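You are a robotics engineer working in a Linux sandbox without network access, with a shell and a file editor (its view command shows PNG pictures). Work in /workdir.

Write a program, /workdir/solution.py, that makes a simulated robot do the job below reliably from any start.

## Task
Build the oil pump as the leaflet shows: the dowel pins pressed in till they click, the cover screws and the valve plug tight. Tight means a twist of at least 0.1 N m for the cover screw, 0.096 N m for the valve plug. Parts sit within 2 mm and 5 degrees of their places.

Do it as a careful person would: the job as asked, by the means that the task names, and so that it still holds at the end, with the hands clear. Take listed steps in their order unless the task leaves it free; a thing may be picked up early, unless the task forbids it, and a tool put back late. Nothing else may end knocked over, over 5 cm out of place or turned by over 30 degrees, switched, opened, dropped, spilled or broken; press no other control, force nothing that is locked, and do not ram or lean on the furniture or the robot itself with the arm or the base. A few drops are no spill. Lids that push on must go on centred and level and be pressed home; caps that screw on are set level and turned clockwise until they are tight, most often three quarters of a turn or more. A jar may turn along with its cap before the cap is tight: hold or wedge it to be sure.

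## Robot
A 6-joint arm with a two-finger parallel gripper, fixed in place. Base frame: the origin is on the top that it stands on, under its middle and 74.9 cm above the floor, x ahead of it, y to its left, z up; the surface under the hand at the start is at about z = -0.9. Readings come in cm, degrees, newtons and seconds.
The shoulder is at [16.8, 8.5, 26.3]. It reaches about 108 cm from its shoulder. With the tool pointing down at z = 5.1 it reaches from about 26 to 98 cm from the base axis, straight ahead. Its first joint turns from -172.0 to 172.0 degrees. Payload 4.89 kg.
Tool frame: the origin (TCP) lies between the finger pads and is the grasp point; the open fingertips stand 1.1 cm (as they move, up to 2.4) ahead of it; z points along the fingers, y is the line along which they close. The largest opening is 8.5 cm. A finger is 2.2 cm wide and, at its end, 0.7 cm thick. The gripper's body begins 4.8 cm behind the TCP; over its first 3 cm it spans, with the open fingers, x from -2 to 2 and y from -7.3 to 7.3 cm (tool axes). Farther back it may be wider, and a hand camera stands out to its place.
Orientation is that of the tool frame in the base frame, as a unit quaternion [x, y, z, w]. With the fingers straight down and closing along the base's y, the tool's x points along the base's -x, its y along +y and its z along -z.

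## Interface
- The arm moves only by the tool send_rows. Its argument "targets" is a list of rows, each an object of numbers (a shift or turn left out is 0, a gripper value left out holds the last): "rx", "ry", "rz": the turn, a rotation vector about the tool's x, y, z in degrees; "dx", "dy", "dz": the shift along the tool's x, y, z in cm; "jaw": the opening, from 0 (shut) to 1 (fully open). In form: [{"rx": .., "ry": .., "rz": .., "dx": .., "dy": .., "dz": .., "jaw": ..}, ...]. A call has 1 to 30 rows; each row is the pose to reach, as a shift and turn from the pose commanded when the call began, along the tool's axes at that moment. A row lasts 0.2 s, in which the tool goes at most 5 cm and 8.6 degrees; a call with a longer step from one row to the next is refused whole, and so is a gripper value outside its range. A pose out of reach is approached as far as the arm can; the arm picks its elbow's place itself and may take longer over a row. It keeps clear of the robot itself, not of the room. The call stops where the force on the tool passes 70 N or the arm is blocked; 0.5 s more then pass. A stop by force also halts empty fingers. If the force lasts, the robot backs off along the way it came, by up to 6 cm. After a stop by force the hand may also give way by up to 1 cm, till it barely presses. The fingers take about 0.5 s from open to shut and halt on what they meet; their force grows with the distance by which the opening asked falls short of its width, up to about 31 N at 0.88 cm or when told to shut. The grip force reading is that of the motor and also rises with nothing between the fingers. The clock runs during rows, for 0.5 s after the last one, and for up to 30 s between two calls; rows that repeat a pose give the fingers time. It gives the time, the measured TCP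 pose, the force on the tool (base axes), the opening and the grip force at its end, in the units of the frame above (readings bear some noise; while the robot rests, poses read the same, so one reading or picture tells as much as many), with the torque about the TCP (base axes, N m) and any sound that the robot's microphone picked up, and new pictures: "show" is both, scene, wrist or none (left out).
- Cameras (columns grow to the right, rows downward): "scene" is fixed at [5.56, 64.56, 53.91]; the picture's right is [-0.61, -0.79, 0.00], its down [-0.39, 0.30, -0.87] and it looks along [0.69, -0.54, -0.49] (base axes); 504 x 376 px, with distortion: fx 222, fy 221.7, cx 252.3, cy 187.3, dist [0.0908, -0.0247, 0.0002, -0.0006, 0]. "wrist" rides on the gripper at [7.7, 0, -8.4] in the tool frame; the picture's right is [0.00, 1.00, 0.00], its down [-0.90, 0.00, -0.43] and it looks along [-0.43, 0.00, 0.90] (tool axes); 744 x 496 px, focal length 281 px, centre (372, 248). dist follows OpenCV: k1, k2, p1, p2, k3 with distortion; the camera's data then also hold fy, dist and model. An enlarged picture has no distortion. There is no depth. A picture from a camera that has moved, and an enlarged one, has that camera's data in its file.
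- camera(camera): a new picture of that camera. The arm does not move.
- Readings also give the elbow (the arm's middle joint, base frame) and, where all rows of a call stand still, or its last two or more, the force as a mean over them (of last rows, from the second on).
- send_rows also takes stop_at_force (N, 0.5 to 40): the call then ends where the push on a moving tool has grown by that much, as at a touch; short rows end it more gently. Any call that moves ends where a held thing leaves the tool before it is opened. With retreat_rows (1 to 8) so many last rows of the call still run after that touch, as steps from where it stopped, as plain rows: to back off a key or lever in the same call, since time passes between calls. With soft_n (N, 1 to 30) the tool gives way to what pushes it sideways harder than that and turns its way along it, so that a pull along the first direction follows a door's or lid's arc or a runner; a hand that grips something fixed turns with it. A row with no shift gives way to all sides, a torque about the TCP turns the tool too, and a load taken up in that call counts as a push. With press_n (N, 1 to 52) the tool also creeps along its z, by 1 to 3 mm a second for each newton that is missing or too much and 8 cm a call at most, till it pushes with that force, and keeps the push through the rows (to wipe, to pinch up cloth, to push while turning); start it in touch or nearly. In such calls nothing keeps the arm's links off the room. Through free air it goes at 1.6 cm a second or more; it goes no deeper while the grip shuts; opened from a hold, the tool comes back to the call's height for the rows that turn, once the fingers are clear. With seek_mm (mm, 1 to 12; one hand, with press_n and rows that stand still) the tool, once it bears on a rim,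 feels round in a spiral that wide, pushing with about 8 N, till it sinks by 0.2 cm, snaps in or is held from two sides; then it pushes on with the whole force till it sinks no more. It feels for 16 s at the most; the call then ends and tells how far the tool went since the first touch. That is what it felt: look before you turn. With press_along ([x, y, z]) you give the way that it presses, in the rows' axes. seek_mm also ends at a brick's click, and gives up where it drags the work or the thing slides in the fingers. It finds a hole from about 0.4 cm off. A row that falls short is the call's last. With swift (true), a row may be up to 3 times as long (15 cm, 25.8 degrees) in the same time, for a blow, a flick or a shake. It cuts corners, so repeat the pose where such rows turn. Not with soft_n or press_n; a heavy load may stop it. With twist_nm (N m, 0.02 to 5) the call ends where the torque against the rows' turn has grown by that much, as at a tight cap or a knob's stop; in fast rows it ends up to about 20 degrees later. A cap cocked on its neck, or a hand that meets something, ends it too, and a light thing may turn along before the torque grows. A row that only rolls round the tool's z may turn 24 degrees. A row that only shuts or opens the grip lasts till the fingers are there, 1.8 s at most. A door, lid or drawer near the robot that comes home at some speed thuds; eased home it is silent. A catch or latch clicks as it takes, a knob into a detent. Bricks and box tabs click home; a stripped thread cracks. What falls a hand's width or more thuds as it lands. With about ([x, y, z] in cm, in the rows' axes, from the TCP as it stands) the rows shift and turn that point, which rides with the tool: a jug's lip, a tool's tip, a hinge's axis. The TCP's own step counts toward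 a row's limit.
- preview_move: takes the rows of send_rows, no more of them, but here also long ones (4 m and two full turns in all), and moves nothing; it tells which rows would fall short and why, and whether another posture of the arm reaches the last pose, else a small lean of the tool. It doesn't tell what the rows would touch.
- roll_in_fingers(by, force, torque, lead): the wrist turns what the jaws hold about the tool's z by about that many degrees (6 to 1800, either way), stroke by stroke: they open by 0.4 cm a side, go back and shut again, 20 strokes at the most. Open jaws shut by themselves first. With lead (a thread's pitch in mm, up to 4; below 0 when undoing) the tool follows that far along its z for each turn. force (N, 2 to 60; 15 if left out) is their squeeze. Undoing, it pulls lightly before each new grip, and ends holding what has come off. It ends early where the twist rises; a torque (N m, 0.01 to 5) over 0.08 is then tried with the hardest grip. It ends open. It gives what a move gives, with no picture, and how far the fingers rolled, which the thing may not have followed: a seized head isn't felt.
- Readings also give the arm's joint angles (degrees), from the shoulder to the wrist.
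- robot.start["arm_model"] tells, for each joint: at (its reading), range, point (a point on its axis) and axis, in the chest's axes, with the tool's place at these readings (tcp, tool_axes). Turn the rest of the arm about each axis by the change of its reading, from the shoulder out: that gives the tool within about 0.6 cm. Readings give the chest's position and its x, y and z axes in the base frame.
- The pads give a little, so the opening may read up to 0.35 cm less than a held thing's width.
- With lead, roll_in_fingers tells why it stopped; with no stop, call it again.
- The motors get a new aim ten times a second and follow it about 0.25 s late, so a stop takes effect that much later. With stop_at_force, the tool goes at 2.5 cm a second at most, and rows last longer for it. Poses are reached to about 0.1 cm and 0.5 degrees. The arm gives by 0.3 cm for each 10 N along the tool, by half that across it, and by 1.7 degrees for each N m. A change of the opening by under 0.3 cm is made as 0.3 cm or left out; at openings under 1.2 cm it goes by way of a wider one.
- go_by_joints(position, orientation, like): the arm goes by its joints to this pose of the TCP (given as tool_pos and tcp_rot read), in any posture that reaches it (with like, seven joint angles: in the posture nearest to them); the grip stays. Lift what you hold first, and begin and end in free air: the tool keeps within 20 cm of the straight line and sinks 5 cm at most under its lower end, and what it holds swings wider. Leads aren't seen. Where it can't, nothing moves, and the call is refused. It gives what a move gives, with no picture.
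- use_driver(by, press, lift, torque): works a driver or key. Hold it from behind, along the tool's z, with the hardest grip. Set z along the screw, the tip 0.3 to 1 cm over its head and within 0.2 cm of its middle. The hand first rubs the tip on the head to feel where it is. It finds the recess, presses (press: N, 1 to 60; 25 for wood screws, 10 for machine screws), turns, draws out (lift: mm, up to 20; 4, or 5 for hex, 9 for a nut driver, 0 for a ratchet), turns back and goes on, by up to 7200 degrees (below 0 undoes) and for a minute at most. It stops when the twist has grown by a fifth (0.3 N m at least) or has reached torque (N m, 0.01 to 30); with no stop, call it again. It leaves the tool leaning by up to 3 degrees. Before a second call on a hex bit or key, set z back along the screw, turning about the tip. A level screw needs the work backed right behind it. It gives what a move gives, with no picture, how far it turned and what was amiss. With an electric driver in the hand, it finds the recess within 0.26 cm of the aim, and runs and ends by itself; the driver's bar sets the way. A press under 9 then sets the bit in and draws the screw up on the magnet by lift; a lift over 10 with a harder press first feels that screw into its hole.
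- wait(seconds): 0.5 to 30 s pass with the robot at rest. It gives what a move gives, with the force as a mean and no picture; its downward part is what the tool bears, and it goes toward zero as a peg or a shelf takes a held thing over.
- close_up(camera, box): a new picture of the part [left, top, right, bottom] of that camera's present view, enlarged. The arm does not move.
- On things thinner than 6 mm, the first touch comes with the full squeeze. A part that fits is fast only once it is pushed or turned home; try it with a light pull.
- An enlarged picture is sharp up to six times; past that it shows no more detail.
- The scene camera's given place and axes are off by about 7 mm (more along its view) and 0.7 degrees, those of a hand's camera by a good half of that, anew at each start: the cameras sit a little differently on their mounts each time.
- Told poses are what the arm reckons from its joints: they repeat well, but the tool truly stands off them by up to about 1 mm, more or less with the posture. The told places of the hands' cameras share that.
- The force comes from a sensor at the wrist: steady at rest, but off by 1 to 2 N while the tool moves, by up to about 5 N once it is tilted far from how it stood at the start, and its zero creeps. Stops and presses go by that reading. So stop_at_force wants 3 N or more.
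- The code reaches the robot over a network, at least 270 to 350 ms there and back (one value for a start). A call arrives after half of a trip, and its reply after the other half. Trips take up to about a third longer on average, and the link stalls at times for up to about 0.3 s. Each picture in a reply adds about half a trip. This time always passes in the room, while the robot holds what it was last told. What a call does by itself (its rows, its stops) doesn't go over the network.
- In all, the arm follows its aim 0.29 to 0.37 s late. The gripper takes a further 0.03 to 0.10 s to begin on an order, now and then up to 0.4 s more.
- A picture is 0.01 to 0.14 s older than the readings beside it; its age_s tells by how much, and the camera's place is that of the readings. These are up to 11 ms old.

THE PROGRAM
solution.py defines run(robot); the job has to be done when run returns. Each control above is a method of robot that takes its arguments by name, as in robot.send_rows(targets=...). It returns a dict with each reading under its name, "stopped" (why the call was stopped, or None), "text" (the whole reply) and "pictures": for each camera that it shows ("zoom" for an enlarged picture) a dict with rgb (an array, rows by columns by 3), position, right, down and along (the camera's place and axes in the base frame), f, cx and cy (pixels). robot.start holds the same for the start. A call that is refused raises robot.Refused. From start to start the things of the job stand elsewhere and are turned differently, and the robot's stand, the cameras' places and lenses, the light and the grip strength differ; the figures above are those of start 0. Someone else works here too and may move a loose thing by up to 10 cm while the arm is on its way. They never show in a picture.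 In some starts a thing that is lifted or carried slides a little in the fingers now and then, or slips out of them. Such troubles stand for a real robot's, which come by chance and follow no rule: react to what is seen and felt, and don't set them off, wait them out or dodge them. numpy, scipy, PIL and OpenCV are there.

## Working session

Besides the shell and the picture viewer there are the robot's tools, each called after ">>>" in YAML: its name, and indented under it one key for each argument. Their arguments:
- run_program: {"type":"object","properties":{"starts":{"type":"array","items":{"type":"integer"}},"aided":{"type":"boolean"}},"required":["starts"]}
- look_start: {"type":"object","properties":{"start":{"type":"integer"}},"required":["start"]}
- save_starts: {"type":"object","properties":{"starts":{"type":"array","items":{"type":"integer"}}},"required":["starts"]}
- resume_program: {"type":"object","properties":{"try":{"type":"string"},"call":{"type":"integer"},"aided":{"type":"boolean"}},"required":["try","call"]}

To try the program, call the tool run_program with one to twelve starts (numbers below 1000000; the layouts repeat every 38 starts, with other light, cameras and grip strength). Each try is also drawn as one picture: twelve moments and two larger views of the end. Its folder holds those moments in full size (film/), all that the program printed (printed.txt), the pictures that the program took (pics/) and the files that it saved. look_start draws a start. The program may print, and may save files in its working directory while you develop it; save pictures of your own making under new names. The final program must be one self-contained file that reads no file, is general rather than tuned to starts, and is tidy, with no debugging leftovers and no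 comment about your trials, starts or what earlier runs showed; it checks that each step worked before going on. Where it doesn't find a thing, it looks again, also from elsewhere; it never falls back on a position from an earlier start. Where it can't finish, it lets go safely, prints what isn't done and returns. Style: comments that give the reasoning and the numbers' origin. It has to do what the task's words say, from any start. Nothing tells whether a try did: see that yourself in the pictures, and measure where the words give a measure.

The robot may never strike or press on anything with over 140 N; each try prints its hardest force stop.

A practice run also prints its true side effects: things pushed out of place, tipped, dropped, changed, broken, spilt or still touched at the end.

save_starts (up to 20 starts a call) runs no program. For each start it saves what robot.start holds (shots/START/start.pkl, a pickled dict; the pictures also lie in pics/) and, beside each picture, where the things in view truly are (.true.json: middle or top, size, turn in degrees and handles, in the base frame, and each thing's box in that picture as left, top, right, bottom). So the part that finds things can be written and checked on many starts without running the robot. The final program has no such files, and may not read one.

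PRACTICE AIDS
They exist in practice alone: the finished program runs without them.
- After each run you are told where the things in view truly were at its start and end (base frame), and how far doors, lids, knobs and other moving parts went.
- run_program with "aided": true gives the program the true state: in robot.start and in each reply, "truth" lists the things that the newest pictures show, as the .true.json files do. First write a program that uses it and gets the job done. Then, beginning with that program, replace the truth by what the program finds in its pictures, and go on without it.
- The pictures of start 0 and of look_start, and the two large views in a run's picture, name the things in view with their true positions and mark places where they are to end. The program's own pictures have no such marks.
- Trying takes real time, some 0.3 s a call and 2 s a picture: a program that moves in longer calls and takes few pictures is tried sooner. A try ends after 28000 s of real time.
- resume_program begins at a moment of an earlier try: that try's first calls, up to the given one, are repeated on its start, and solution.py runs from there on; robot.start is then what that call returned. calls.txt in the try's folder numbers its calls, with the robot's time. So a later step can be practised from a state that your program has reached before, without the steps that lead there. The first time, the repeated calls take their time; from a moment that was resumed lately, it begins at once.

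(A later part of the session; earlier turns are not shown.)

View /workdir/pics/m.png

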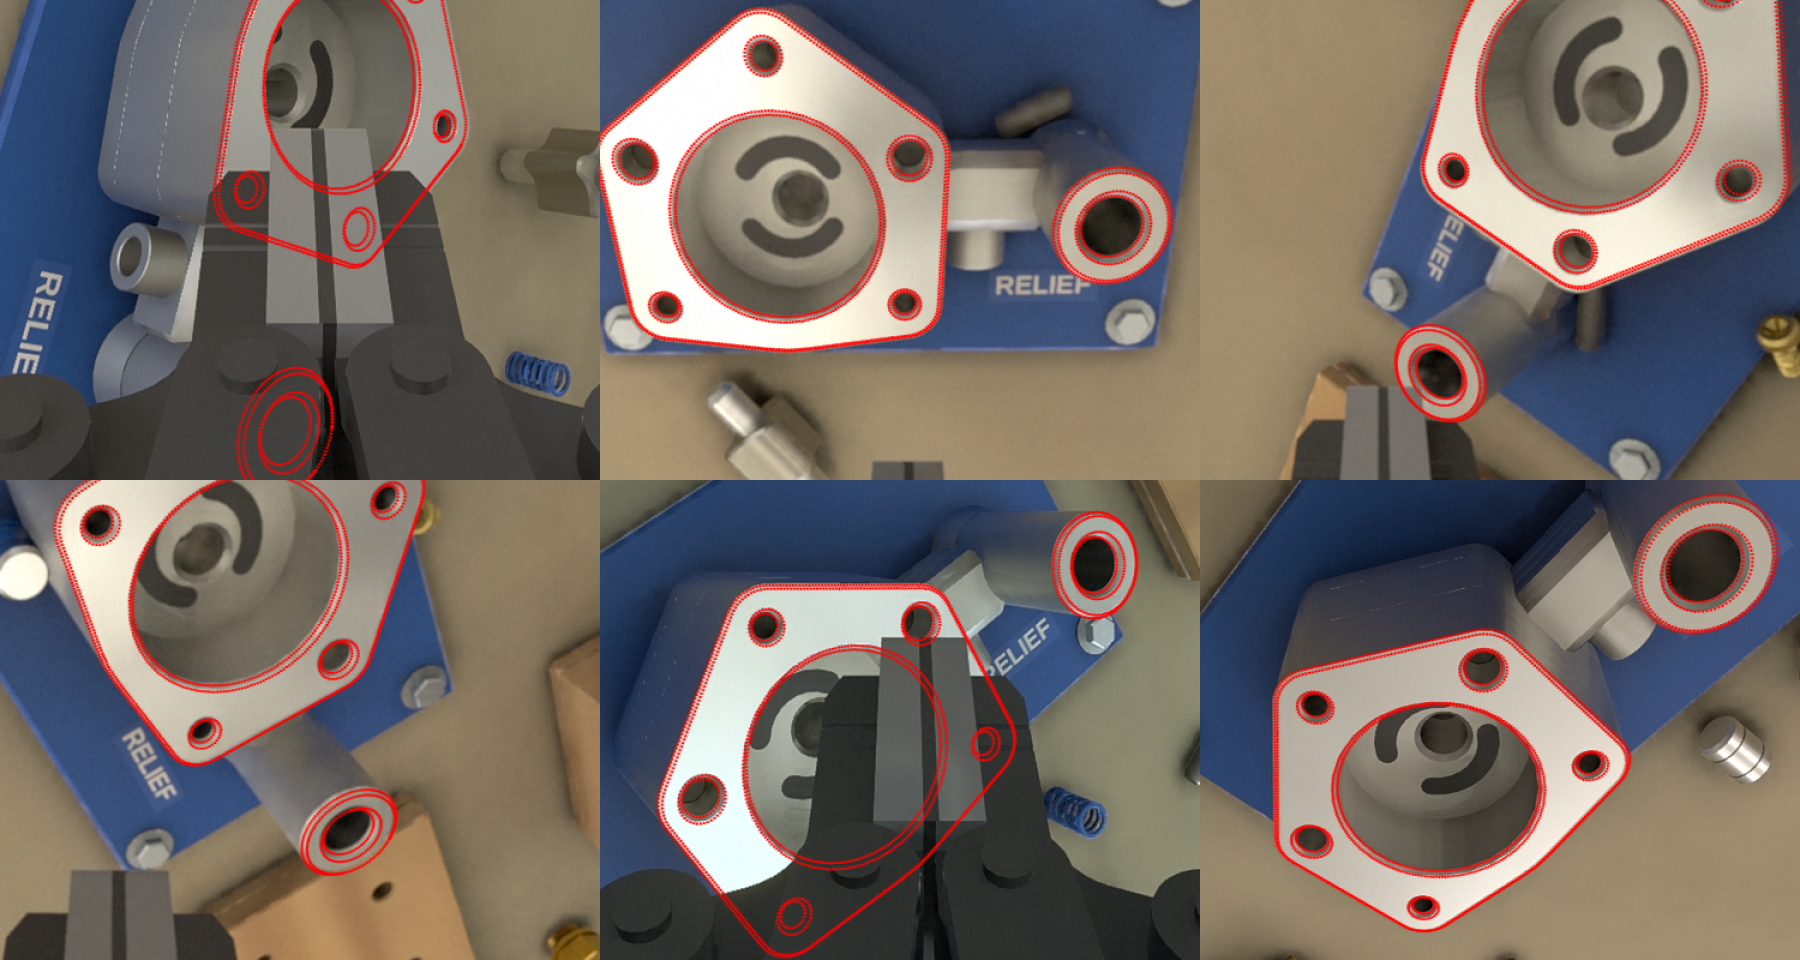

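```bash
cd /workdir && ls && ls src exp dev && wc -l src/*.py && cat src/00_head.py src/10_arm.py
```

```text
dev
dump.py
exp
mk.sh
mont.py
pics
runs
shots
showk.py
showp.py
solution.py
src
start0
dev:
d1.py
d2.py
layouts.py
lib.py
m1.py
m10.py
m11.py
m12.py
m13.py
m2.py
m3.py
m4.py
m5.py
m6.py
m7.py
m8.py
m9.py
meas.py
mock.py
x0.npy

exp:
base.py
base2.py
base3.py
c1.py
e1.py
e10.py
e11.py
e12.py
e13.py
e14.py
e15.py
e16.py
e17.py
e18.py
e19.py
e2.py
e20.py
e21.py
e3.py
e4.py
e5.py
e6.py
e7.py
e8.py
e9.py
rect_tool.py

src:
00_head.py
10_arm.py
20_shapes.py
30_vision.py
40_things.py
50_scout.py
55_survey.py
  132 src/00_head.py
  241 src/10_arm.py
  126 src/20_shapes.py
  239 src/30_vision.py
  219 src/40_things.py
  126 src/50_scout.py
  123 src/55_survey.py
 1206 total
"""Builds the oil pump in the leaflet's order: outer rotor, inner rotor, two dowel pins, cover,
three cover screws, relief plunger, relief spring, valve plug.

Only the hand camera is used, since the room's camera may stand metres away. Its mount is
calibrated on the pump body. Every thing is found by fitting an edge model to several pictures,
and every grasp and path is checked against what was found. Lengths are in cm, angles in degrees,
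forces in N. The sizes of the parts and of the hand were measured in enlarged pictures.
"""
import functools
import itertools
from dataclasses import dataclass

import cv2
import numpy as np
from numpy.lib.stride_tricks import sliding_window_view
from scipy import ndimage
from scipy.optimize import least_squares
from scipy.spatial import ConvexHull
from scipy.spatial.transform import Rotation


class Setback(Exception):
    """A step did not work out; whoever catches this looks again and tries anew."""


# ------------------------------------------------------------------------------------------------
# Geometry. A pose is a 4 x 4 matrix in the base frame.
# ------------------------------------------------------------------------------------------------

X, Y, UP = np.eye(3)


def length(v):
    return np.linalg.norm(v, axis=-1)


def dot(a, b):
    return (a * b).sum(-1)


def unit(v):
    v = np.asarray(v, float)
    return v / np.maximum(length(v), 1e-12)[..., None]


def polar(radius, angle, z=0.0):
    return np.array([radius * np.cos(np.radians(angle)), radius * np.sin(np.radians(angle)), z])


def heading(v):
    return float(np.degrees(np.arctan2(v[1], v[0])))


def angle_between(a, b):
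    return float(np.degrees(np.arccos(np.clip(unit(a) @ unit(b), -1, 1))))


def wrap(angle, period=360.0):
    return (angle + period / 2) % period - period / 2


def frame(position=(0, 0, 0), rotation=None):
    pose = np.eye(4)
    pose[:3, 3] = position
    if rotation is not None:
        pose[:3, :3] = rotation
    return pose


def shift(x=0.0, y=0.0, z=0.0):
    return frame((x, y, z))


def turn(axis, angle=1.0):
    return frame(rotation=cv2.Rodrigues(np.radians(np.asarray(axis, float) * angle))[0])


def turn_vector(pose):
    return np.degrees(Rotation.from_matrix(pose[:3, :3]).as_rotvec())


def inverse(pose):
    return frame(-pose[:3, :3].T @ pose[:3, 3], pose[:3, :3].T)


def place_of(pose):
    return pose[..., :3, 3]


def axis_of(pose):
    return pose[..., :3, 2]


def carried(pose, points):
    """The points of a frame in the frame above it; several poses give several sets of points."""
    origin = place_of(pose) if pose.ndim == 2 else place_of(pose)[:, None]
    return np.asarray(points, float) @ np.swapaxes(pose[..., :3, :3], -1, -2) + origin


def apart(a, b):
    return length(place_of(a) - place_of(b))


def turned_by(a, b):
    return length(turn_vector(inverse(a) @ b))


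def moved(pose, by):
    return frame(by) @ pose


def level(position, yaw):
    return frame(position) @ turn(UP, yaw)


def hand_down(position, yaw, tilt=0.0):
    """The fingers point down with the camera's side toward yaw; a positive tilt raises that side."""
    return level(position, yaw) @ turn(X, 180) @ turn(Y, tilt)


def blend(a, b, share):
    """The pose that lies this share of the straight way from a to b."""
    rotation = a @ turn(turn_vector(inverse(a) @ b), share)
    return frame(place_of(a) + share * (place_of(b) - place_of(a)), rotation[:3, :3])


def straight(a, b, step=4.0, step_angle=7.0):
    """Poses from a to b, without a; the default steps keep under a row's 5 cm and 8.6 degrees."""
    count = int(np.ceil(max(1, apart(a, b) / step, turned_by(a, b) / step_angle)))
    return [blend(a, b, (i + 1) / count) for i in range(count)]


# ------------------------------------------------------------------------------------------------
# The arm and the hand
# ------------------------------------------------------------------------------------------------

# The lengths are those of robot.start["arm_model"]. The ranges keep a few degrees inside the true
# ones, off the wrist's singular postures, and under the 159 degrees at which the elbow is halted.
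SHOULDER = np.array([6.0, 0.0, 26.3])
UPPER_ARM, FOREARM, SIDE_STEP, WRIST_LINK, HAND_LENGTH = 42.5, 39.22, 13.4, 10.0, 24.21
JOINT_RANGES = np.array([(-165, 165), (-90, 107), (10, 157.5), (-60, 268), (20, 160), (-171, 171)])
CAMERA = frame((7.725, -0.036, -8.472), np.c_[Y, (-0.90274, 0, -0.43019), (-0.43019, 0, 0.90274)])
FULL_OPENING = 8.5
PAD_WIDTH, PAD_LENGTH = 2.2, 3.75


def joints_for(poses):
    """The joint angles for tool poses, in the posture of the start; NaN where out of reach."""
    axis = axis_of(poses)
    wrist = place_of(poses) - HAND_LENGTH * axis - SHOULDER
    with np.errstate(invalid="ignore"):
        pan = np.arctan2(wrist @ Y, wrist @ X) - np.arcsin(SIDE_STEP / length(wrist[..., :2]))
        ahead = np.stack([np.cos(pan), np.sin(pan), 0 * pan], -1)
        pitch = np.arctan2(-dot(axis, ahead), -axis @ UP)
        link = ahead * np.cos(pitch)[..., None] - UP * np.sin(pitch)[..., None]
        out, up = dot(wrist - WRIST_LINK * link, ahead), (wrist - WRIST_LINK * link) @ UP
        elbow = np.arccos((out ** 2 + up ** 2 - UPPER_ARM ** 2 - FOREARM ** 2)
                          / (2 * UPPER_ARM * FOREARM))
        lean = np.arctan2(out, up) - np.arctan2(FOREARM * np.sin(elbow),
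                                                UPPER_ARM + FOREARM * np.cos(elbow))
        swivel = np.arccos(dot(axis, np.cross(UP, ahead)))
        roll = np.arctan2(dot(link, poses[..., :3, 1]), -dot(link, poses[..., :3, 0]))
        joints = np.degrees(np.stack([pan, lean, elbow, lean + elbow - pitch, swivel, roll], -1))
        within = ((joints >= JOINT_RANGES[:, 0]) & (joints <= JOINT_RANGES[:, 1])).all(-1)
    return np.where(within[..., None], joints, np.nan)


def pose_for(joints):
    pan, lean, elbow, wrist, swivel, roll = joints
    return (level(SHOULDER, pan) @ turn(Y, lean) @ shift(z=UPPER_ARM) @ turn(Y, elbow)
            @ shift(z=FOREARM) @ turn(Y, -wrist) @ shift(WRIST_LINK, SIDE_STEP)
            @ turn(X, 90 - swivel) @ turn(Y, 180) @ turn(UP, roll) @ shift(z=HAND_LENGTH))


def reachable(poses):
    return ~np.isnan(joints_for(poses)[..., 0])


def arm_points(joints):
    """Points on the undersides of balls, 6.8 cm in radius, that enclose the arm's links."""
    pan, lean, elbow, wrist = np.radians(joints.T[:4, :, None])
    ahead = np.cos(pan) * X + np.sin(pan) * Y
    upper, fore, link = (size * (np.sin(angle) * ahead + np.cos(angle) * UP) for size, angle in (
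        (UPPER_ARM, lean), (FOREARM, lean + elbow), (WRIST_LINK, lean + elbow - wrist + np.pi / 2)))
    side = SIDE_STEP * np.cross(UP, ahead)
    centres = [start + share * way
               for start, way, count in ((side, upper, 7), (upper, fore, 7),
                                         (upper + fore, side, 3), (upper + fore + side, link, 3))
               for share in np.linspace(0, 1, count)]
    ball = [polar(6.8 * np.cos(dip), angle, -6.8 * np.sin(dip))
            for dip, step in ((0, 30), (0.5, 30), (1, 45), (np.pi / 2, 360))
            for angle in range(0, 360, step)]
    return (SHOULDER + np.stack(centres, 1)[:, :, None] + ball).reshape(len(joints), -1, 3)


def fingertip(opening):
    """How far the fingertips stand ahead of the TCP: they swing on links 5.715 cm long."""
    return np.sqrt(5.715 ** 2 - (opening / 2 - 0.52) ** 2) - 3.26


def hand_boxes(opening):
    """The hand as boxes in the tool frame: one corner, the opposite one, the room to be left."""
    tip, half = fingertip(opening), opening / 2
    finger = [((-PAD_WIDTH / 2, half, tip - PAD_LENGTH), (PAD_WIDTH / 2, half + 0.7, tip), 0.0),
              ((-0.7, half + 0.7, tip - 4.0), (0.7, half + 1.3, tip - 0.65), 0.05),   # bracket
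              ((-1.4, half + 0.2, tip - 5.5), (1.4, half + 3.2, tip - 3.75), 0.2),    # knuckle
              ((-2.0, 0.0, -9.5), (2.0, 7.3, -4.0), 0.3)]                             # links
    other = np.array([1, -1, 1])
    return ([(np.array(a), np.array(b), room) for a, b, room in finger]
            + [(other * a, other * b, room) for a, b, room in finger]
            + [(np.array([-5.4, -1.3, -12.2]), np.array([9.7, 1.3, -8.2]), 0.8),      # camera
               (np.array([-3.7, -3.7, -20.0]), np.array([3.7, 3.7, -9.5]), 0.5)])     # body


@functools.lru_cache(maxsize=None)
def hand_points(opening):
    """Points all over the hand's boxes, set more closely on the fingers."""
    points = []
    for a, b, room in hand_boxes(opening):
        low, high = np.minimum(a, b) - room, np.maximum(a, b) + room
        counts = np.ceil((high - low) / min(0.55 + 3 * room, 1.9)).astype(int) + 1
        grid = np.array(list(itertools.product(*map(np.linspace, low, high, counts))))
        points.append(grid[((grid == low) | (grid == high)).any(1)])
    return np.vstack(points)


class Arm:
    """Moves the arm by poses. Rows count from the pose last commanded, which is tracked as aim."""

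    def __init__(self, robot):
        self.robot = robot
        self.note(robot.start)
        self.aim = self.pose

    def note(self, reply):
        self.reply = reply
        self.pose = frame(reply["tool_pos"], Rotation.from_quat(reply["tcp_rot"]).as_matrix())
        self.force = np.array(reply["ft_force"])
        self.opening = reply["opening"]

    def rows(self, poses):
        steps = [inverse(self.aim) @ pose for pose in poses]
        return [dict(zip(("dx", "dy", "dz", "rx", "ry", "rz"),
                         np.r_[place_of(step), turn_vector(step)].tolist())) for step in steps]

    def follow(self, poses, opening=None, **stops):
        """Goes through the poses; gives the reason if that ended early."""
        for first in range(0, len(poses), 30):
            part = poses[first:first + 30]
            jaw = {} if opening is None else {"jaw": float(np.clip(opening / FULL_OPENING, 0, 1))}
            self.note(self.robot.send_rows(targets=[row | jaw for row in self.rows(part)], **stops))
            ended = self.reply["stopped"] or ("out of reach" in self.reply["text"] and "out of reach")
            self.aim = self.pose if ended else part[-1]
            if ended:
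                return ended
        return None

    def glide(self, poses, opening=None):
        """Moves through free air. At rest there, the reading tells the commanded pose to within
        the motors' steps of about 1 mm, so half of a small difference goes into aim."""
        ended = self.follow(poses + poses[-1:], opening)
        if ended:
            raise Setback(f"a move ended early: {ended}")
        self.aim = blend(self.aim, self.pose, 1.0 if apart(self.aim, self.pose) > 0.13 else 0.5)

    def go(self, pose, step=4.0):
        self.glide(straight(self.aim, pose, step))

    def lift(self, height):
        self.go(raised(self.aim, height), step=1.0)

    def feel(self, pose, force, step=0.15):
        """Creeps toward the pose; true if something touched on the way."""
        ended = self.follow(straight(self.aim, pose, step), stop_at_force=force)
        if ended and "force" not in ended:
            raise Setback(f"a move ended early: {ended}")
        return bool(ended)

    def set_jaws(self, opening):
        self.follow([self.aim], opening)

    def would_reach(self, poses):
        """Asks the robot itself, which alone knows where the arm would meet its own body."""
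        picks = np.unique(np.linspace(len(poses) - 1, 0, 30).astype(int))
        try:
            reply = self.robot.preview_move(targets=self.rows([poses[i] for i in picks]))
        except self.robot.Refused:
            return False
        return "would fall short" not in reply["text"]


def raised(pose, height):
    """The pose lifted; at the rim of the arm's reach it is also drawn toward the middle of that."""
    offset = (place_of(pose) - SHOULDER) * (1, 1, 0)
    inward = unit(offset) * np.sign(55 - length(offset))
    tries = [moved(pose, height * (UP + slant * inward)) for slant in (0, 0.1, 0.2, 0.35, 0.6)]
    return tries[int(np.argmax(reachable(np.array(tries))))]


# ------------------------------------------------------------------------------------------------
# Keeping clear of things
# ------------------------------------------------------------------------------------------------

class Terrain:
    """The height of whatever stands on the bench, on a grid of 1 mm, each solid widened by room."""

    CELLS = 1150  # to each side of the base: a little more than the arm reaches

    def __init__(self, floor, solids, room):
        self.grid = np.full((2 * self.CELLS,) * 2, floor, np.float32)
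        for points in sorted(solids, key=lambda solid: solid[:, 2].max()):
            outline = cv2.convexHull(np.int32((points[:, :2] * 10 + self.CELLS) * 16))
            top = float(points[:, 2].max())
            cv2.fillConvexPoly(self.grid, outline, top, shift=4)
            if room:
                cv2.polylines(self.grid, [outline], True, top, round(20 * room), shift=4)

    def height(self, points):
        cells = np.rint(points[..., :2] * 10).astype(np.int32) + self.CELLS
        cells = np.clip(cells, 0, 2 * self.CELLS - 1)
        return self.grid[cells[..., 1], cells[..., 0]]

    def gap(self, points):
        return (points[..., 2] - self.height(points)).min(-1)

    def clearance(self, poses, opening, load=()):
        """For each tool pose, how far the hand, its load and the arm stay above everything;
        minus infinity where the pose is out of reach."""
        poses = np.reshape(poses, (-1, 4, 4))
        joints = joints_for(poses)
        within = ~np.isnan(joints[:, 0])
        gaps = np.full(len(poses), -np.inf)
        if within.any():
            points = carried(poses[within], np.vstack([hand_points(round(opening, 1)), *load]))
            gaps[within] = np.minimum(self.gap(points), self.gap(arm_points(joints[within])))
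        return gaps


def sweep(start, goal):
    """Poses along the straight way in joint space, which keeps every joint in its range. Where
    that way sags, it is lifted."""
    first, last = joints_for(start), joints_for(goal)
    if np.isnan([first, last]).any():
        return None
    count = 1
    while True:
        shares = np.linspace(0, 1, count + 1)
        poses = np.array([pose_for(first + share * (last - first)) for share in shares])
        poses[:, 2, 3] = np.maximum(poses[:, 2, 3], np.interp(shares, (0, 1), poses[[0, -1], 2, 3]))
        excess = max(max(apart(a, b) / 4.2, turned_by(a, b) / 7.8) for a, b in zip(poses, poses[1:]))
        if excess <= 1:
            return list(poses[1:])
        count = int(np.ceil(count * excess))


def route(start, goal, terrain, opening, load=()):
    """Straight up, across at the least height that clears everything by 1.5 cm, straight down.

    Nothing on the bench overhangs, so going up from a free pose and down to one is free too."""
    points = np.vstack([hand_points(round(opening, 1)), *load])
    lows = [carried(pose, points)[:, 2].min() for pose in (start, goal)]
    for height in min(lows) + np.arange(0, 46, 2.5):
        up, over = (raised(pose, max(0, height - low)) for pose, low in zip((start, goal), lows))
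        across = sweep(up, over)
        if across is None:
            continue
        between = [blend(a, b, 0.5) for a, b in zip([up] + across, across)]
        if terrain.clearance([up] + across + between, opening, load).min() > 1.5:
            return ((straight(start, up, 3) if height > lows[0] else []) + across
                    + (straight(over, goal, 3) if height > lows[1] else []))
    return None
```

```bash
cd /workdir && cat src/20_shapes.py src/30_vision.py
```

```text
# ------------------------------------------------------------------------------------------------
# Edge models
# ------------------------------------------------------------------------------------------------

def circle(radius, centre=(0, 0), count=40):
    angles = np.linspace(0, 2 * np.pi, count, endpoint=False)
    return np.c_[np.cos(angles), np.sin(angles)] * radius + np.asarray(centre)[:2]


def rectangle(size_x, size_y, centre=(0, 0)):
    return np.array([[1, -1], [1, 1], [-1, 1], [-1, -1]]) * [size_x / 2, size_y / 2] + centre


def inset(outline, by):
    """A counter-clockwise outline with each of its sides moved inward."""
    sides = unit(np.roll(outline, -1, 0) - outline)
    inward = np.c_[-sides[:, 1], sides[:, 0]]
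    before = np.roll(inward, 1, 0)
    return outline + by * (inward + before) / (1 + (inward * before).sum(1))[:, None]


class Shape:
    """A thing's edges, as points with their direction and the normals of the two faces there."""

    def __init__(self, spacing):
        self.spacing = spacing
        self._edges, self._lofts = [], []
        self._solid = None

    def loft(self, levels, creases=None, cornered=False, hollow=False):
        """Adds a body through the levels (z, outline), from the bottom up.

        creases gives, for each level, how surely its rim shows inside the silhouette;
        cornered says that the upright edges show too; a hollow loft is a hole."""
        rings = np.array([np.c_[outline, np.full(len(outline), z)] for z, outline in levels])
        sides = np.roll(rings, -1, 1) - rings
        faces = unit(np.cross(sides[:-1] + sides[1:], rings[1:] - rings[:-1]))
        cap = np.tile(UP, (1, rings.shape[1], 1))
        faces = np.concatenate([-cap, -faces if hollow else faces, cap])
        for k, crease in enumerate(np.ones(len(rings)) if creases is None else creases):
            run = np.r_[0, np.cumsum(length(sides[k]))]
            count = max(8, round(run[-1] / self.spacing))
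            along = (np.arange(count) + 0.5) * run[-1] / count
            i = np.searchsorted(run, along) - 1
            way = unit(sides[k][i])
            self._edges.append(np.c_[rings[k][i] + way * (along - run[i])[:, None], way,
                                     faces[k][i], faces[k + 1][i], np.full(count, crease)])
        for k in range(0 if hollow else len(rings) - 1):
            rise = rings[k + 1] - rings[k]
            count = round(length(rise).mean() / self.spacing)
            for share in (np.arange(count) + 0.5) / max(count, 1):
                self._edges.append(np.c_[rings[k] + share * rise, unit(rise), faces[k + 1],
                                         np.roll(faces[k + 1], 1, 0),
                                         np.full(len(rise), float(cornered))])
        self._lofts.append((rings, hollow))
        return self

    def turned(self, profile, creases=None, centre=(0, 0), hollow=False):
        return self.loft([(z, circle(r, centre)) for z, r in profile], creases, hollow=hollow)

    def hole(self, centre, z, radius, chamfer):
        return self.turned([(z - chamfer, radius), (z, radius + chamfer)], None, centre, True)

    def drawn(self, outline, z):
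        """Adds a line on a level face."""
        return self.loft([(z, outline)], hollow=True)

    def solids(self):
        """Convex slices that together enclose the shape, each as its corner points."""
        return [np.vstack(rings[k:k + 2]) for rings, hollow in self._lofts if not hollow
                for k in range(len(rings) - 1)]

    def corners(self):
        return np.vstack([np.vstack(rings) for rings, _ in self._lofts])

    def size(self):
        return length(self.corners).max()

    @functools.lru_cache(maxsize=None)
    def template(self, eye):
        """A hundred of the edges seen from eye, a rounded place in the shape's own frame."""
        edges = self.edges(np.eye(4), eye)
        picks = np.linspace(0, len(edges[0]) - 1, min(len(edges[0]), 100)).astype(int)
        return [column[picks] for column in edges]

    def _prepare(self):
        """Fills a grid with the bodies, by which edges that the thing itself hides are told."""
        self._edges = np.vstack(self._edges)
        points = self._edges[:, :3]
        self._cell = np.ptp(points, axis=0).max() / 150
        self._corner = points.min(0) - 3 * self._cell
        size = (np.ptp(points, axis=0) / self._cell).astype(int) + 7
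        grid = np.zeros(size[::-1], np.uint8)
        for rings, hollow in self._lofts:
            heights = rings[:, 0, 2]
            for layer, z in enumerate(self._corner[2] + self._cell * np.arange(size[2])):
                if heights[0] < z <= heights[-1]:
                    k = np.searchsorted(heights, z) - 1
                    share = (z - heights[k]) / (heights[k + 1] - heights[k])
                    ring = rings[k] + share * (rings[k + 1] - rings[k]) - self._corner
                    cv2.fillPoly(grid[layer], [np.int32(ring[:, :2] / self._cell * 16)],
                                 0 if hollow else 1, shift=4)
        self._solid = ndimage.binary_erosion(grid).T
        self._steps = np.geomspace(3, 130, 22) * self._cell

    def edges(self, pose, eye):
        """Points, directions (both in the shape's frame) and weights of the edges seen from eye."""
        if self._solid is None:
            self._prepare()
        eye = carried(inverse(pose), eye)
        sight = eye - self._edges[:, :3]
        first = np.einsum("ij,ij->i", sight, self._edges[:, 6:9]) > 0
        second = np.einsum("ij,ij->i", sight, self._edges[:, 9:12]) > 0
        weight = np.where(first != second, 1.0, self._edges[:, 12] * first)
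        edges, sight, weight = self._edges[weight > 0], unit(sight[weight > 0]), weight[weight > 0]
        weight = weight * length(np.cross(edges[:, 3:6], sight))
        rays = edges[:, None, :3] + sight[:, None] * self._steps[:, None]
        cells = np.rint((rays - self._corner) / self._cell).astype(int)
        cells = np.clip(cells, 0, np.array(self._solid.shape) - 1)
        seen = ~self._solid[cells[..., 0], cells[..., 1], cells[..., 2]].any(1) & (weight > 0.15)
        return edges[seen, :3], edges[seen, 3:6], weight[seen]


# ------------------------------------------------------------------------------------------------
# Pictures, and fitting edge models to them
# ------------------------------------------------------------------------------------------------

DIRECTIONS = 12  # edge directions that a template tells apart, 15 degrees each


def nudged(pose, change):
    """The pose turned (change[:3]) and shifted (change[3:]) along its own axes."""
    return pose @ frame(change[3:6], turn(change[:3])[:3, :3])


class View:
    """One picture of the hand camera, with the camera's pose corrected by the mount's error."""

    def __init__(self, picture, mount, hand=None):
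        self.rgb = np.asarray(picture["rgb"], np.float32)
        self._blurred = {0: self.rgb}
        self.told = frame(picture["position"],
                          np.c_[picture["right"], picture["down"], picture["along"]])
        self.focal = picture["f"]
        self.centre = np.array([picture["cx"], picture["cy"]]) - 0.5  # as array indices
        self.remount(mount)
        self.usable = np.ones(self.rgb.shape[:2], np.uint8)
        for corners in hand or []:  # the links of the hand, which hide what lies behind them
            pixels = np.clip(self.project(corners), -2e4, 2e4)
            cv2.fillConvexPoly(self.usable, cv2.convexHull(np.int32(pixels)), 0)

    def remount(self, mount):
        self.pose = self.told @ mount
        self.eye = place_of(self.pose)

    def project(self, points, pose=None):
        pose = self.pose if pose is None else pose
        local = (np.asarray(points, float) - pose[:3, 3]) @ pose[:3, :3]
        return self.centre + self.focal * local[..., :2] / np.maximum(local[..., 2:], 0.1)

    def ray(self, pixel):
        return unit(self.pose[:3, :3] @ np.r_[(np.asarray(pixel) - self.centre) / self.focal, 1])

    def on_level(self, pixel, z):
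        ray = self.ray(pixel)
        return self.eye + ray * (z - self.eye[2]) / ray[2]

    def scale_at(self, point):
        """Pixels per cm."""
        return self.focal / ((point - self.eye) @ axis_of(self.pose))

    def shows(self, points):
        pixels = np.rint(self.project(points)).astype(int)
        inside = np.clip(pixels, 3, np.array(self.usable.shape[::-1]) - 4)
        return (inside == pixels).all(-1) & (self.usable[inside[..., 1], inside[..., 0]] > 0)

    def sample(self, image, points):
        """The values of the picture, or of an image made from it, at a 2-D array of points."""
        pixels = self.project(points).astype(np.float32)
        return cv2.remap(image, pixels[..., 0], pixels[..., 1], cv2.INTER_LINEAR,
                         borderMode=cv2.BORDER_REPLICATE)

    def blurred(self, width):
        """The picture blurred by about so many pixels."""
        width = round(2 * width) / 2
        if width not in self._blurred:
            self._blurred[width] = cv2.GaussianBlur(self.rgb, (0, 0), width)
        return self._blurred[width]


def edge_field(rgb, usable, blur=0.9):
    """Twice the direction of the colour gradient, as a complex number whose size goes from 0 in
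    plain grain to 1 on any clear edge, so that light and contrast do not matter."""
    rgb = cv2.GaussianBlur(rgb, (0, 0), blur)
    across, along = (cv2.Scharr(rgb, cv2.CV_32F, i, 1 - i) / 32 for i in (1, 0))
    energy = (across ** 2 + along ** 2).sum(2)
    grain = np.percentile(energy[usable], 30) if usable.any() else 1.0
    floor = 10 * grain + (0.035 * (rgb.mean(2) + 25)) ** 2
    return ((across + 1j * along) ** 2).sum(2) / (energy + floor) * usable


class TopView:
    """A view redrawn on a level plane, in which a level shift of a thing is a plain shift."""

    def __init__(self, view, origin, reach, scale):
        self.view, self.origin, self.scale = view, origin, scale
        self.from_base = inverse(origin)
        self.eye = carried(self.from_base, view.eye)
        self.half = np.ceil(np.broadcast_to(reach, 2) * scale).astype(int)
        xs, ys = np.meshgrid(*(np.arange(-h, h + 1) / scale for h in self.half))
        self.points = carried(origin, np.dstack([xs, ys, 0 * xs]))
        self.rgb = view.sample(view.blurred(0.4 * view.focal / self.eye[2] / scale), self.points)
        self.usable = ndimage.binary_erosion(view.shows(self.points), iterations=2)

    def pixel(self, points):
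        points = carried(self.from_base, points)
        flat = self.eye + (points - self.eye) * self.eye[2] / (self.eye[2] - points[..., 2:])
        return flat[..., :2] * self.scale + self.half

    def responses(self):
        """For each direction, how well each pixel agrees with an edge of that direction."""
        field = edge_field(self.rgb, self.usable)
        size = np.abs(field)
        maps = []
        for k in range(DIRECTIONS):
            agree = (field * np.exp(-2j * np.pi * k / DIRECTIONS)).real / (size + 1e-6)
            exact = np.float32(size * np.maximum(agree, 0) ** 2)
            maps.append(0.6 * cv2.dilate(exact, np.ones((3, 3))) + 0.4 * exact)
        maps = np.array(maps)
        return maps - 0.5 * maps.mean(0)  # clutter, which agrees with any direction, counts less


def search(shape, views, origin, reach, scale, attitudes, keep=6):
    """The best poses of a shape within reach (x, y) of the level frame origin, as (score, pose).

    attitudes lists (rotation, heights): each rotation is tried at its heights above origin."""
    reach = np.broadcast_to(reach, 2)
    tallest = max(max(np.abs(heights)) for _, heights in attitudes)
    tops = [TopView(view, origin, 1.1 * reach + 1.6 * shape.size + tallest + 0.5, scale)
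            for view in views]
    responses = [top.responses() for top in tops]
    xs, ys = (np.arange(-int(r * scale), int(r * scale) + 1) / scale for r in reach)
    found = []
    for rotation, heights in attitudes:
        pose = origin @ shift(z=np.mean(heights)) @ rotation
        total = np.zeros((len(heights), len(ys), len(xs)), np.float32)
        for top, response in zip(tops, responses):
            sight = unit(carried(inverse(pose), top.view.eye))
            points, ways, weights = shape.template(tuple(4 * np.rint(8 * sight)))
            pixels = top.pixel(carried(pose, points))
            tangent = top.pixel(carried(pose, points + 0.01 * ways)) - pixels
            normal = np.arctan2(tangent[:, 0], -tangent[:, 1])
            direction = np.rint(normal / np.pi * DIRECTIONS).astype(int) % DIRECTIONS
            ends = top.pixel(carried(origin, [[[xs[i], ys[i], z] for i in (0, -1)] for z in heights]))
            low = np.floor(ends.min((0, 1))).astype(int)
            window = np.ceil(ends.max((0, 1))).astype(int) - low + 1
            windows = sliding_window_view(response, window[::-1], (1, 2))
            at = np.rint(pixels - top.pixel(place_of(pose))).astype(int) + low
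            at = np.clip(at, 0, np.array(windows.shape[2:0:-1]) - 1)
            scores = np.tensordot(np.float32(weights / weights.sum()),
                                  windows[direction, at[:, 1], at[:, 0]], 1)
            for k, (first, last) in enumerate(ends - low + 0.5):
                rows = np.linspace(first[1], last[1], len(ys)).astype(int)
                total[k] += scores[rows][:, np.linspace(first[0], last[0], len(xs)).astype(int)]
        k, row, column = np.unravel_index(total.argmax(), total.shape)
        found.append((total.max() / len(views), origin @ shift(xs[column], ys[row], heights[k]) @ rotation))
    best = []
    for score, pose in sorted(found, key=lambda item: -item[0]):
        if all(apart(pose, other) > 6 / scale or turned_by(pose, other) > 17 for _, other in best):
            best.append((score, pose))
        if len(best) == keep:
            break
    return best


def find_edges(view, shape, pose, within):
    """Looks across each model edge, within so many cm, for the nearest clear edge in the picture.

    Gives the model points, the pixels found, the edges' normals in the picture, the model's
    weights and how clear each find is (0 to 1)."""
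    points, ways, weights = shape.edges(pose, view.eye)
    shown = view.shows(carried(pose, points))
    points, ways, weights = points[shown], ways[shown], weights[shown]
    pixels = view.project(carried(pose, points))
    if not len(points):
        return points, pixels, pixels, weights, weights
    tangent = unit(view.project(carried(pose, points + 0.01 * ways)) - pixels)
    normal = np.c_[-tangent[:, 1], tangent[:, 0]]
    span = max(2.0, within * view.scale_at(place_of(pose)))
    offsets = np.arange(-np.ceil(span) - 4, np.ceil(span) + 5)
    line = pixels[:, None] + offsets[:, None] * normal[:, None]
    strips = []
    for aside in (-3, -1.5, 0, 1.5, 3):
        where = np.float32(line + aside * tangent[:, None])
        strips.append(cv2.remap(view.rgb, where[..., 0], where[..., 1], cv2.INTER_LINEAR,
                                borderMode=cv2.BORDER_REPLICATE))
    strip = np.mean(strips, 0)
    slope = length(ndimage.gaussian_filter1d(strip, 1.1, axis=1, order=1))
    askew = length(ndimage.gaussian_filter1d(strips[4] + strips[3] - strips[1] - strips[0], 1.1, axis=1)) / 9
    floor = 2.5 * np.percentile(slope, 15).clip(0, 0.6) + 0.012 * (strip.mean(2) + 25)
    clear = slope ** 2 / (slope ** 2 + floor ** 2 + 4 * askew ** 2)
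    peak = (slope >= np.roll(slope, 1, 1)) & (slope > np.roll(slope, -1, 1)) & (np.abs(offsets) <= span + 0.5)
    merit = peak * clear * slope ** 0.25 * np.exp(-(offsets / span) ** 2)
    row, k = np.arange(len(points)), merit.argmax(1).clip(1, len(offsets) - 2)
    before, at, after = slope[row, k - 1], slope[row, k], slope[row, k + 1]
    offset = offsets[k] + (0.5 * (before - after) / np.minimum(before - 2 * at + after, -1e-6)).clip(-1, 1)
    return points, pixels + offset[:, None] * normal, normal, weights, clear[row, k] * peak[row, k]


LEVEL_FREEDOM = [2, 3, 4, 5]   # of (turn about x, y, z, shift along x, y, z): a thing that stands
ROUND_FREEDOM = [0, 1, 3, 4, 5]
FULL_FREEDOM = [0, 1, 2, 3, 4, 5]


def refine(shape, views, pose, freedom, ranges=(0.16, 0.1, 0.06, 0.04, 0.04), with_mount=False):
    """Moves the pose till the model's edges lie on the pictures' edges (robust Gauss-Newton).

    With with_mount, the camera's mount is fitted too and the views are corrected for it."""
    free = list(freedom) + (list(range(6, 12)) if with_mount else [])
    for within in ranges:
        finds = [find_edges(view, shape, pose, within) for view in views]
        trust = np.concatenate([weights * clear for *_, weights, clear in finds])
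        if trust.sum() < 8:
            break

        def misses(change):
            trial = nudged(pose, change)
            return np.concatenate([
                ((view.project(carried(trial, points), nudged(view.pose, change[6:])) - pixels)
                 * normal).sum(1) / view.scale_at(place_of(pose))
                for view, (points, pixels, normal, _, _) in zip(views, finds)])

        miss = misses(np.zeros(12))
        slopes = np.array([(misses(np.eye(12)[i] * 1e-3) - miss) / 1e-3 for i in free]).T
        damping = np.diag([2e-5 if i % 6 < 3 else 2e-2 for i in free]) * (0.01 if with_mount else 1)
        step = np.zeros(len(free))
        for tolerance in (1.0, 0.5, 0.35, 0.35):
            weight = trust / (1 + ((miss + slopes @ step) / (tolerance * within)) ** 2) ** 2
            step = -np.linalg.solve(slopes.T @ (slopes * weight[:, None]) + damping,
                                    slopes.T @ (weight * miss))
        change = np.zeros(12)
        change[free] = step
        pose = nudged(pose, change)
        if with_mount:
            mount = nudged(np.linalg.inv(views[0].told) @ views[0].pose, change[6:])
            for view in views:
                view.remount(mount)
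    return pose


def agreement(shape, views, pose, within=0.035):
    """The share of the model's edges that the pictures show at their places."""
    got = wanted = 0.0
    for view in views:
        points, pixels, _, weights, clear = find_edges(view, shape, pose, within)
        span = max(1.5, within * view.scale_at(place_of(pose)))
        miss = length(pixels - view.project(carried(pose, points))) / span
        got += (weights * clear * np.exp(-miss ** 4)).sum()
        wanted += max(weights.sum(), 0.6 * shape.edges(pose, view.eye)[2].sum())
    return got / max(wanted, 1e-6)
```

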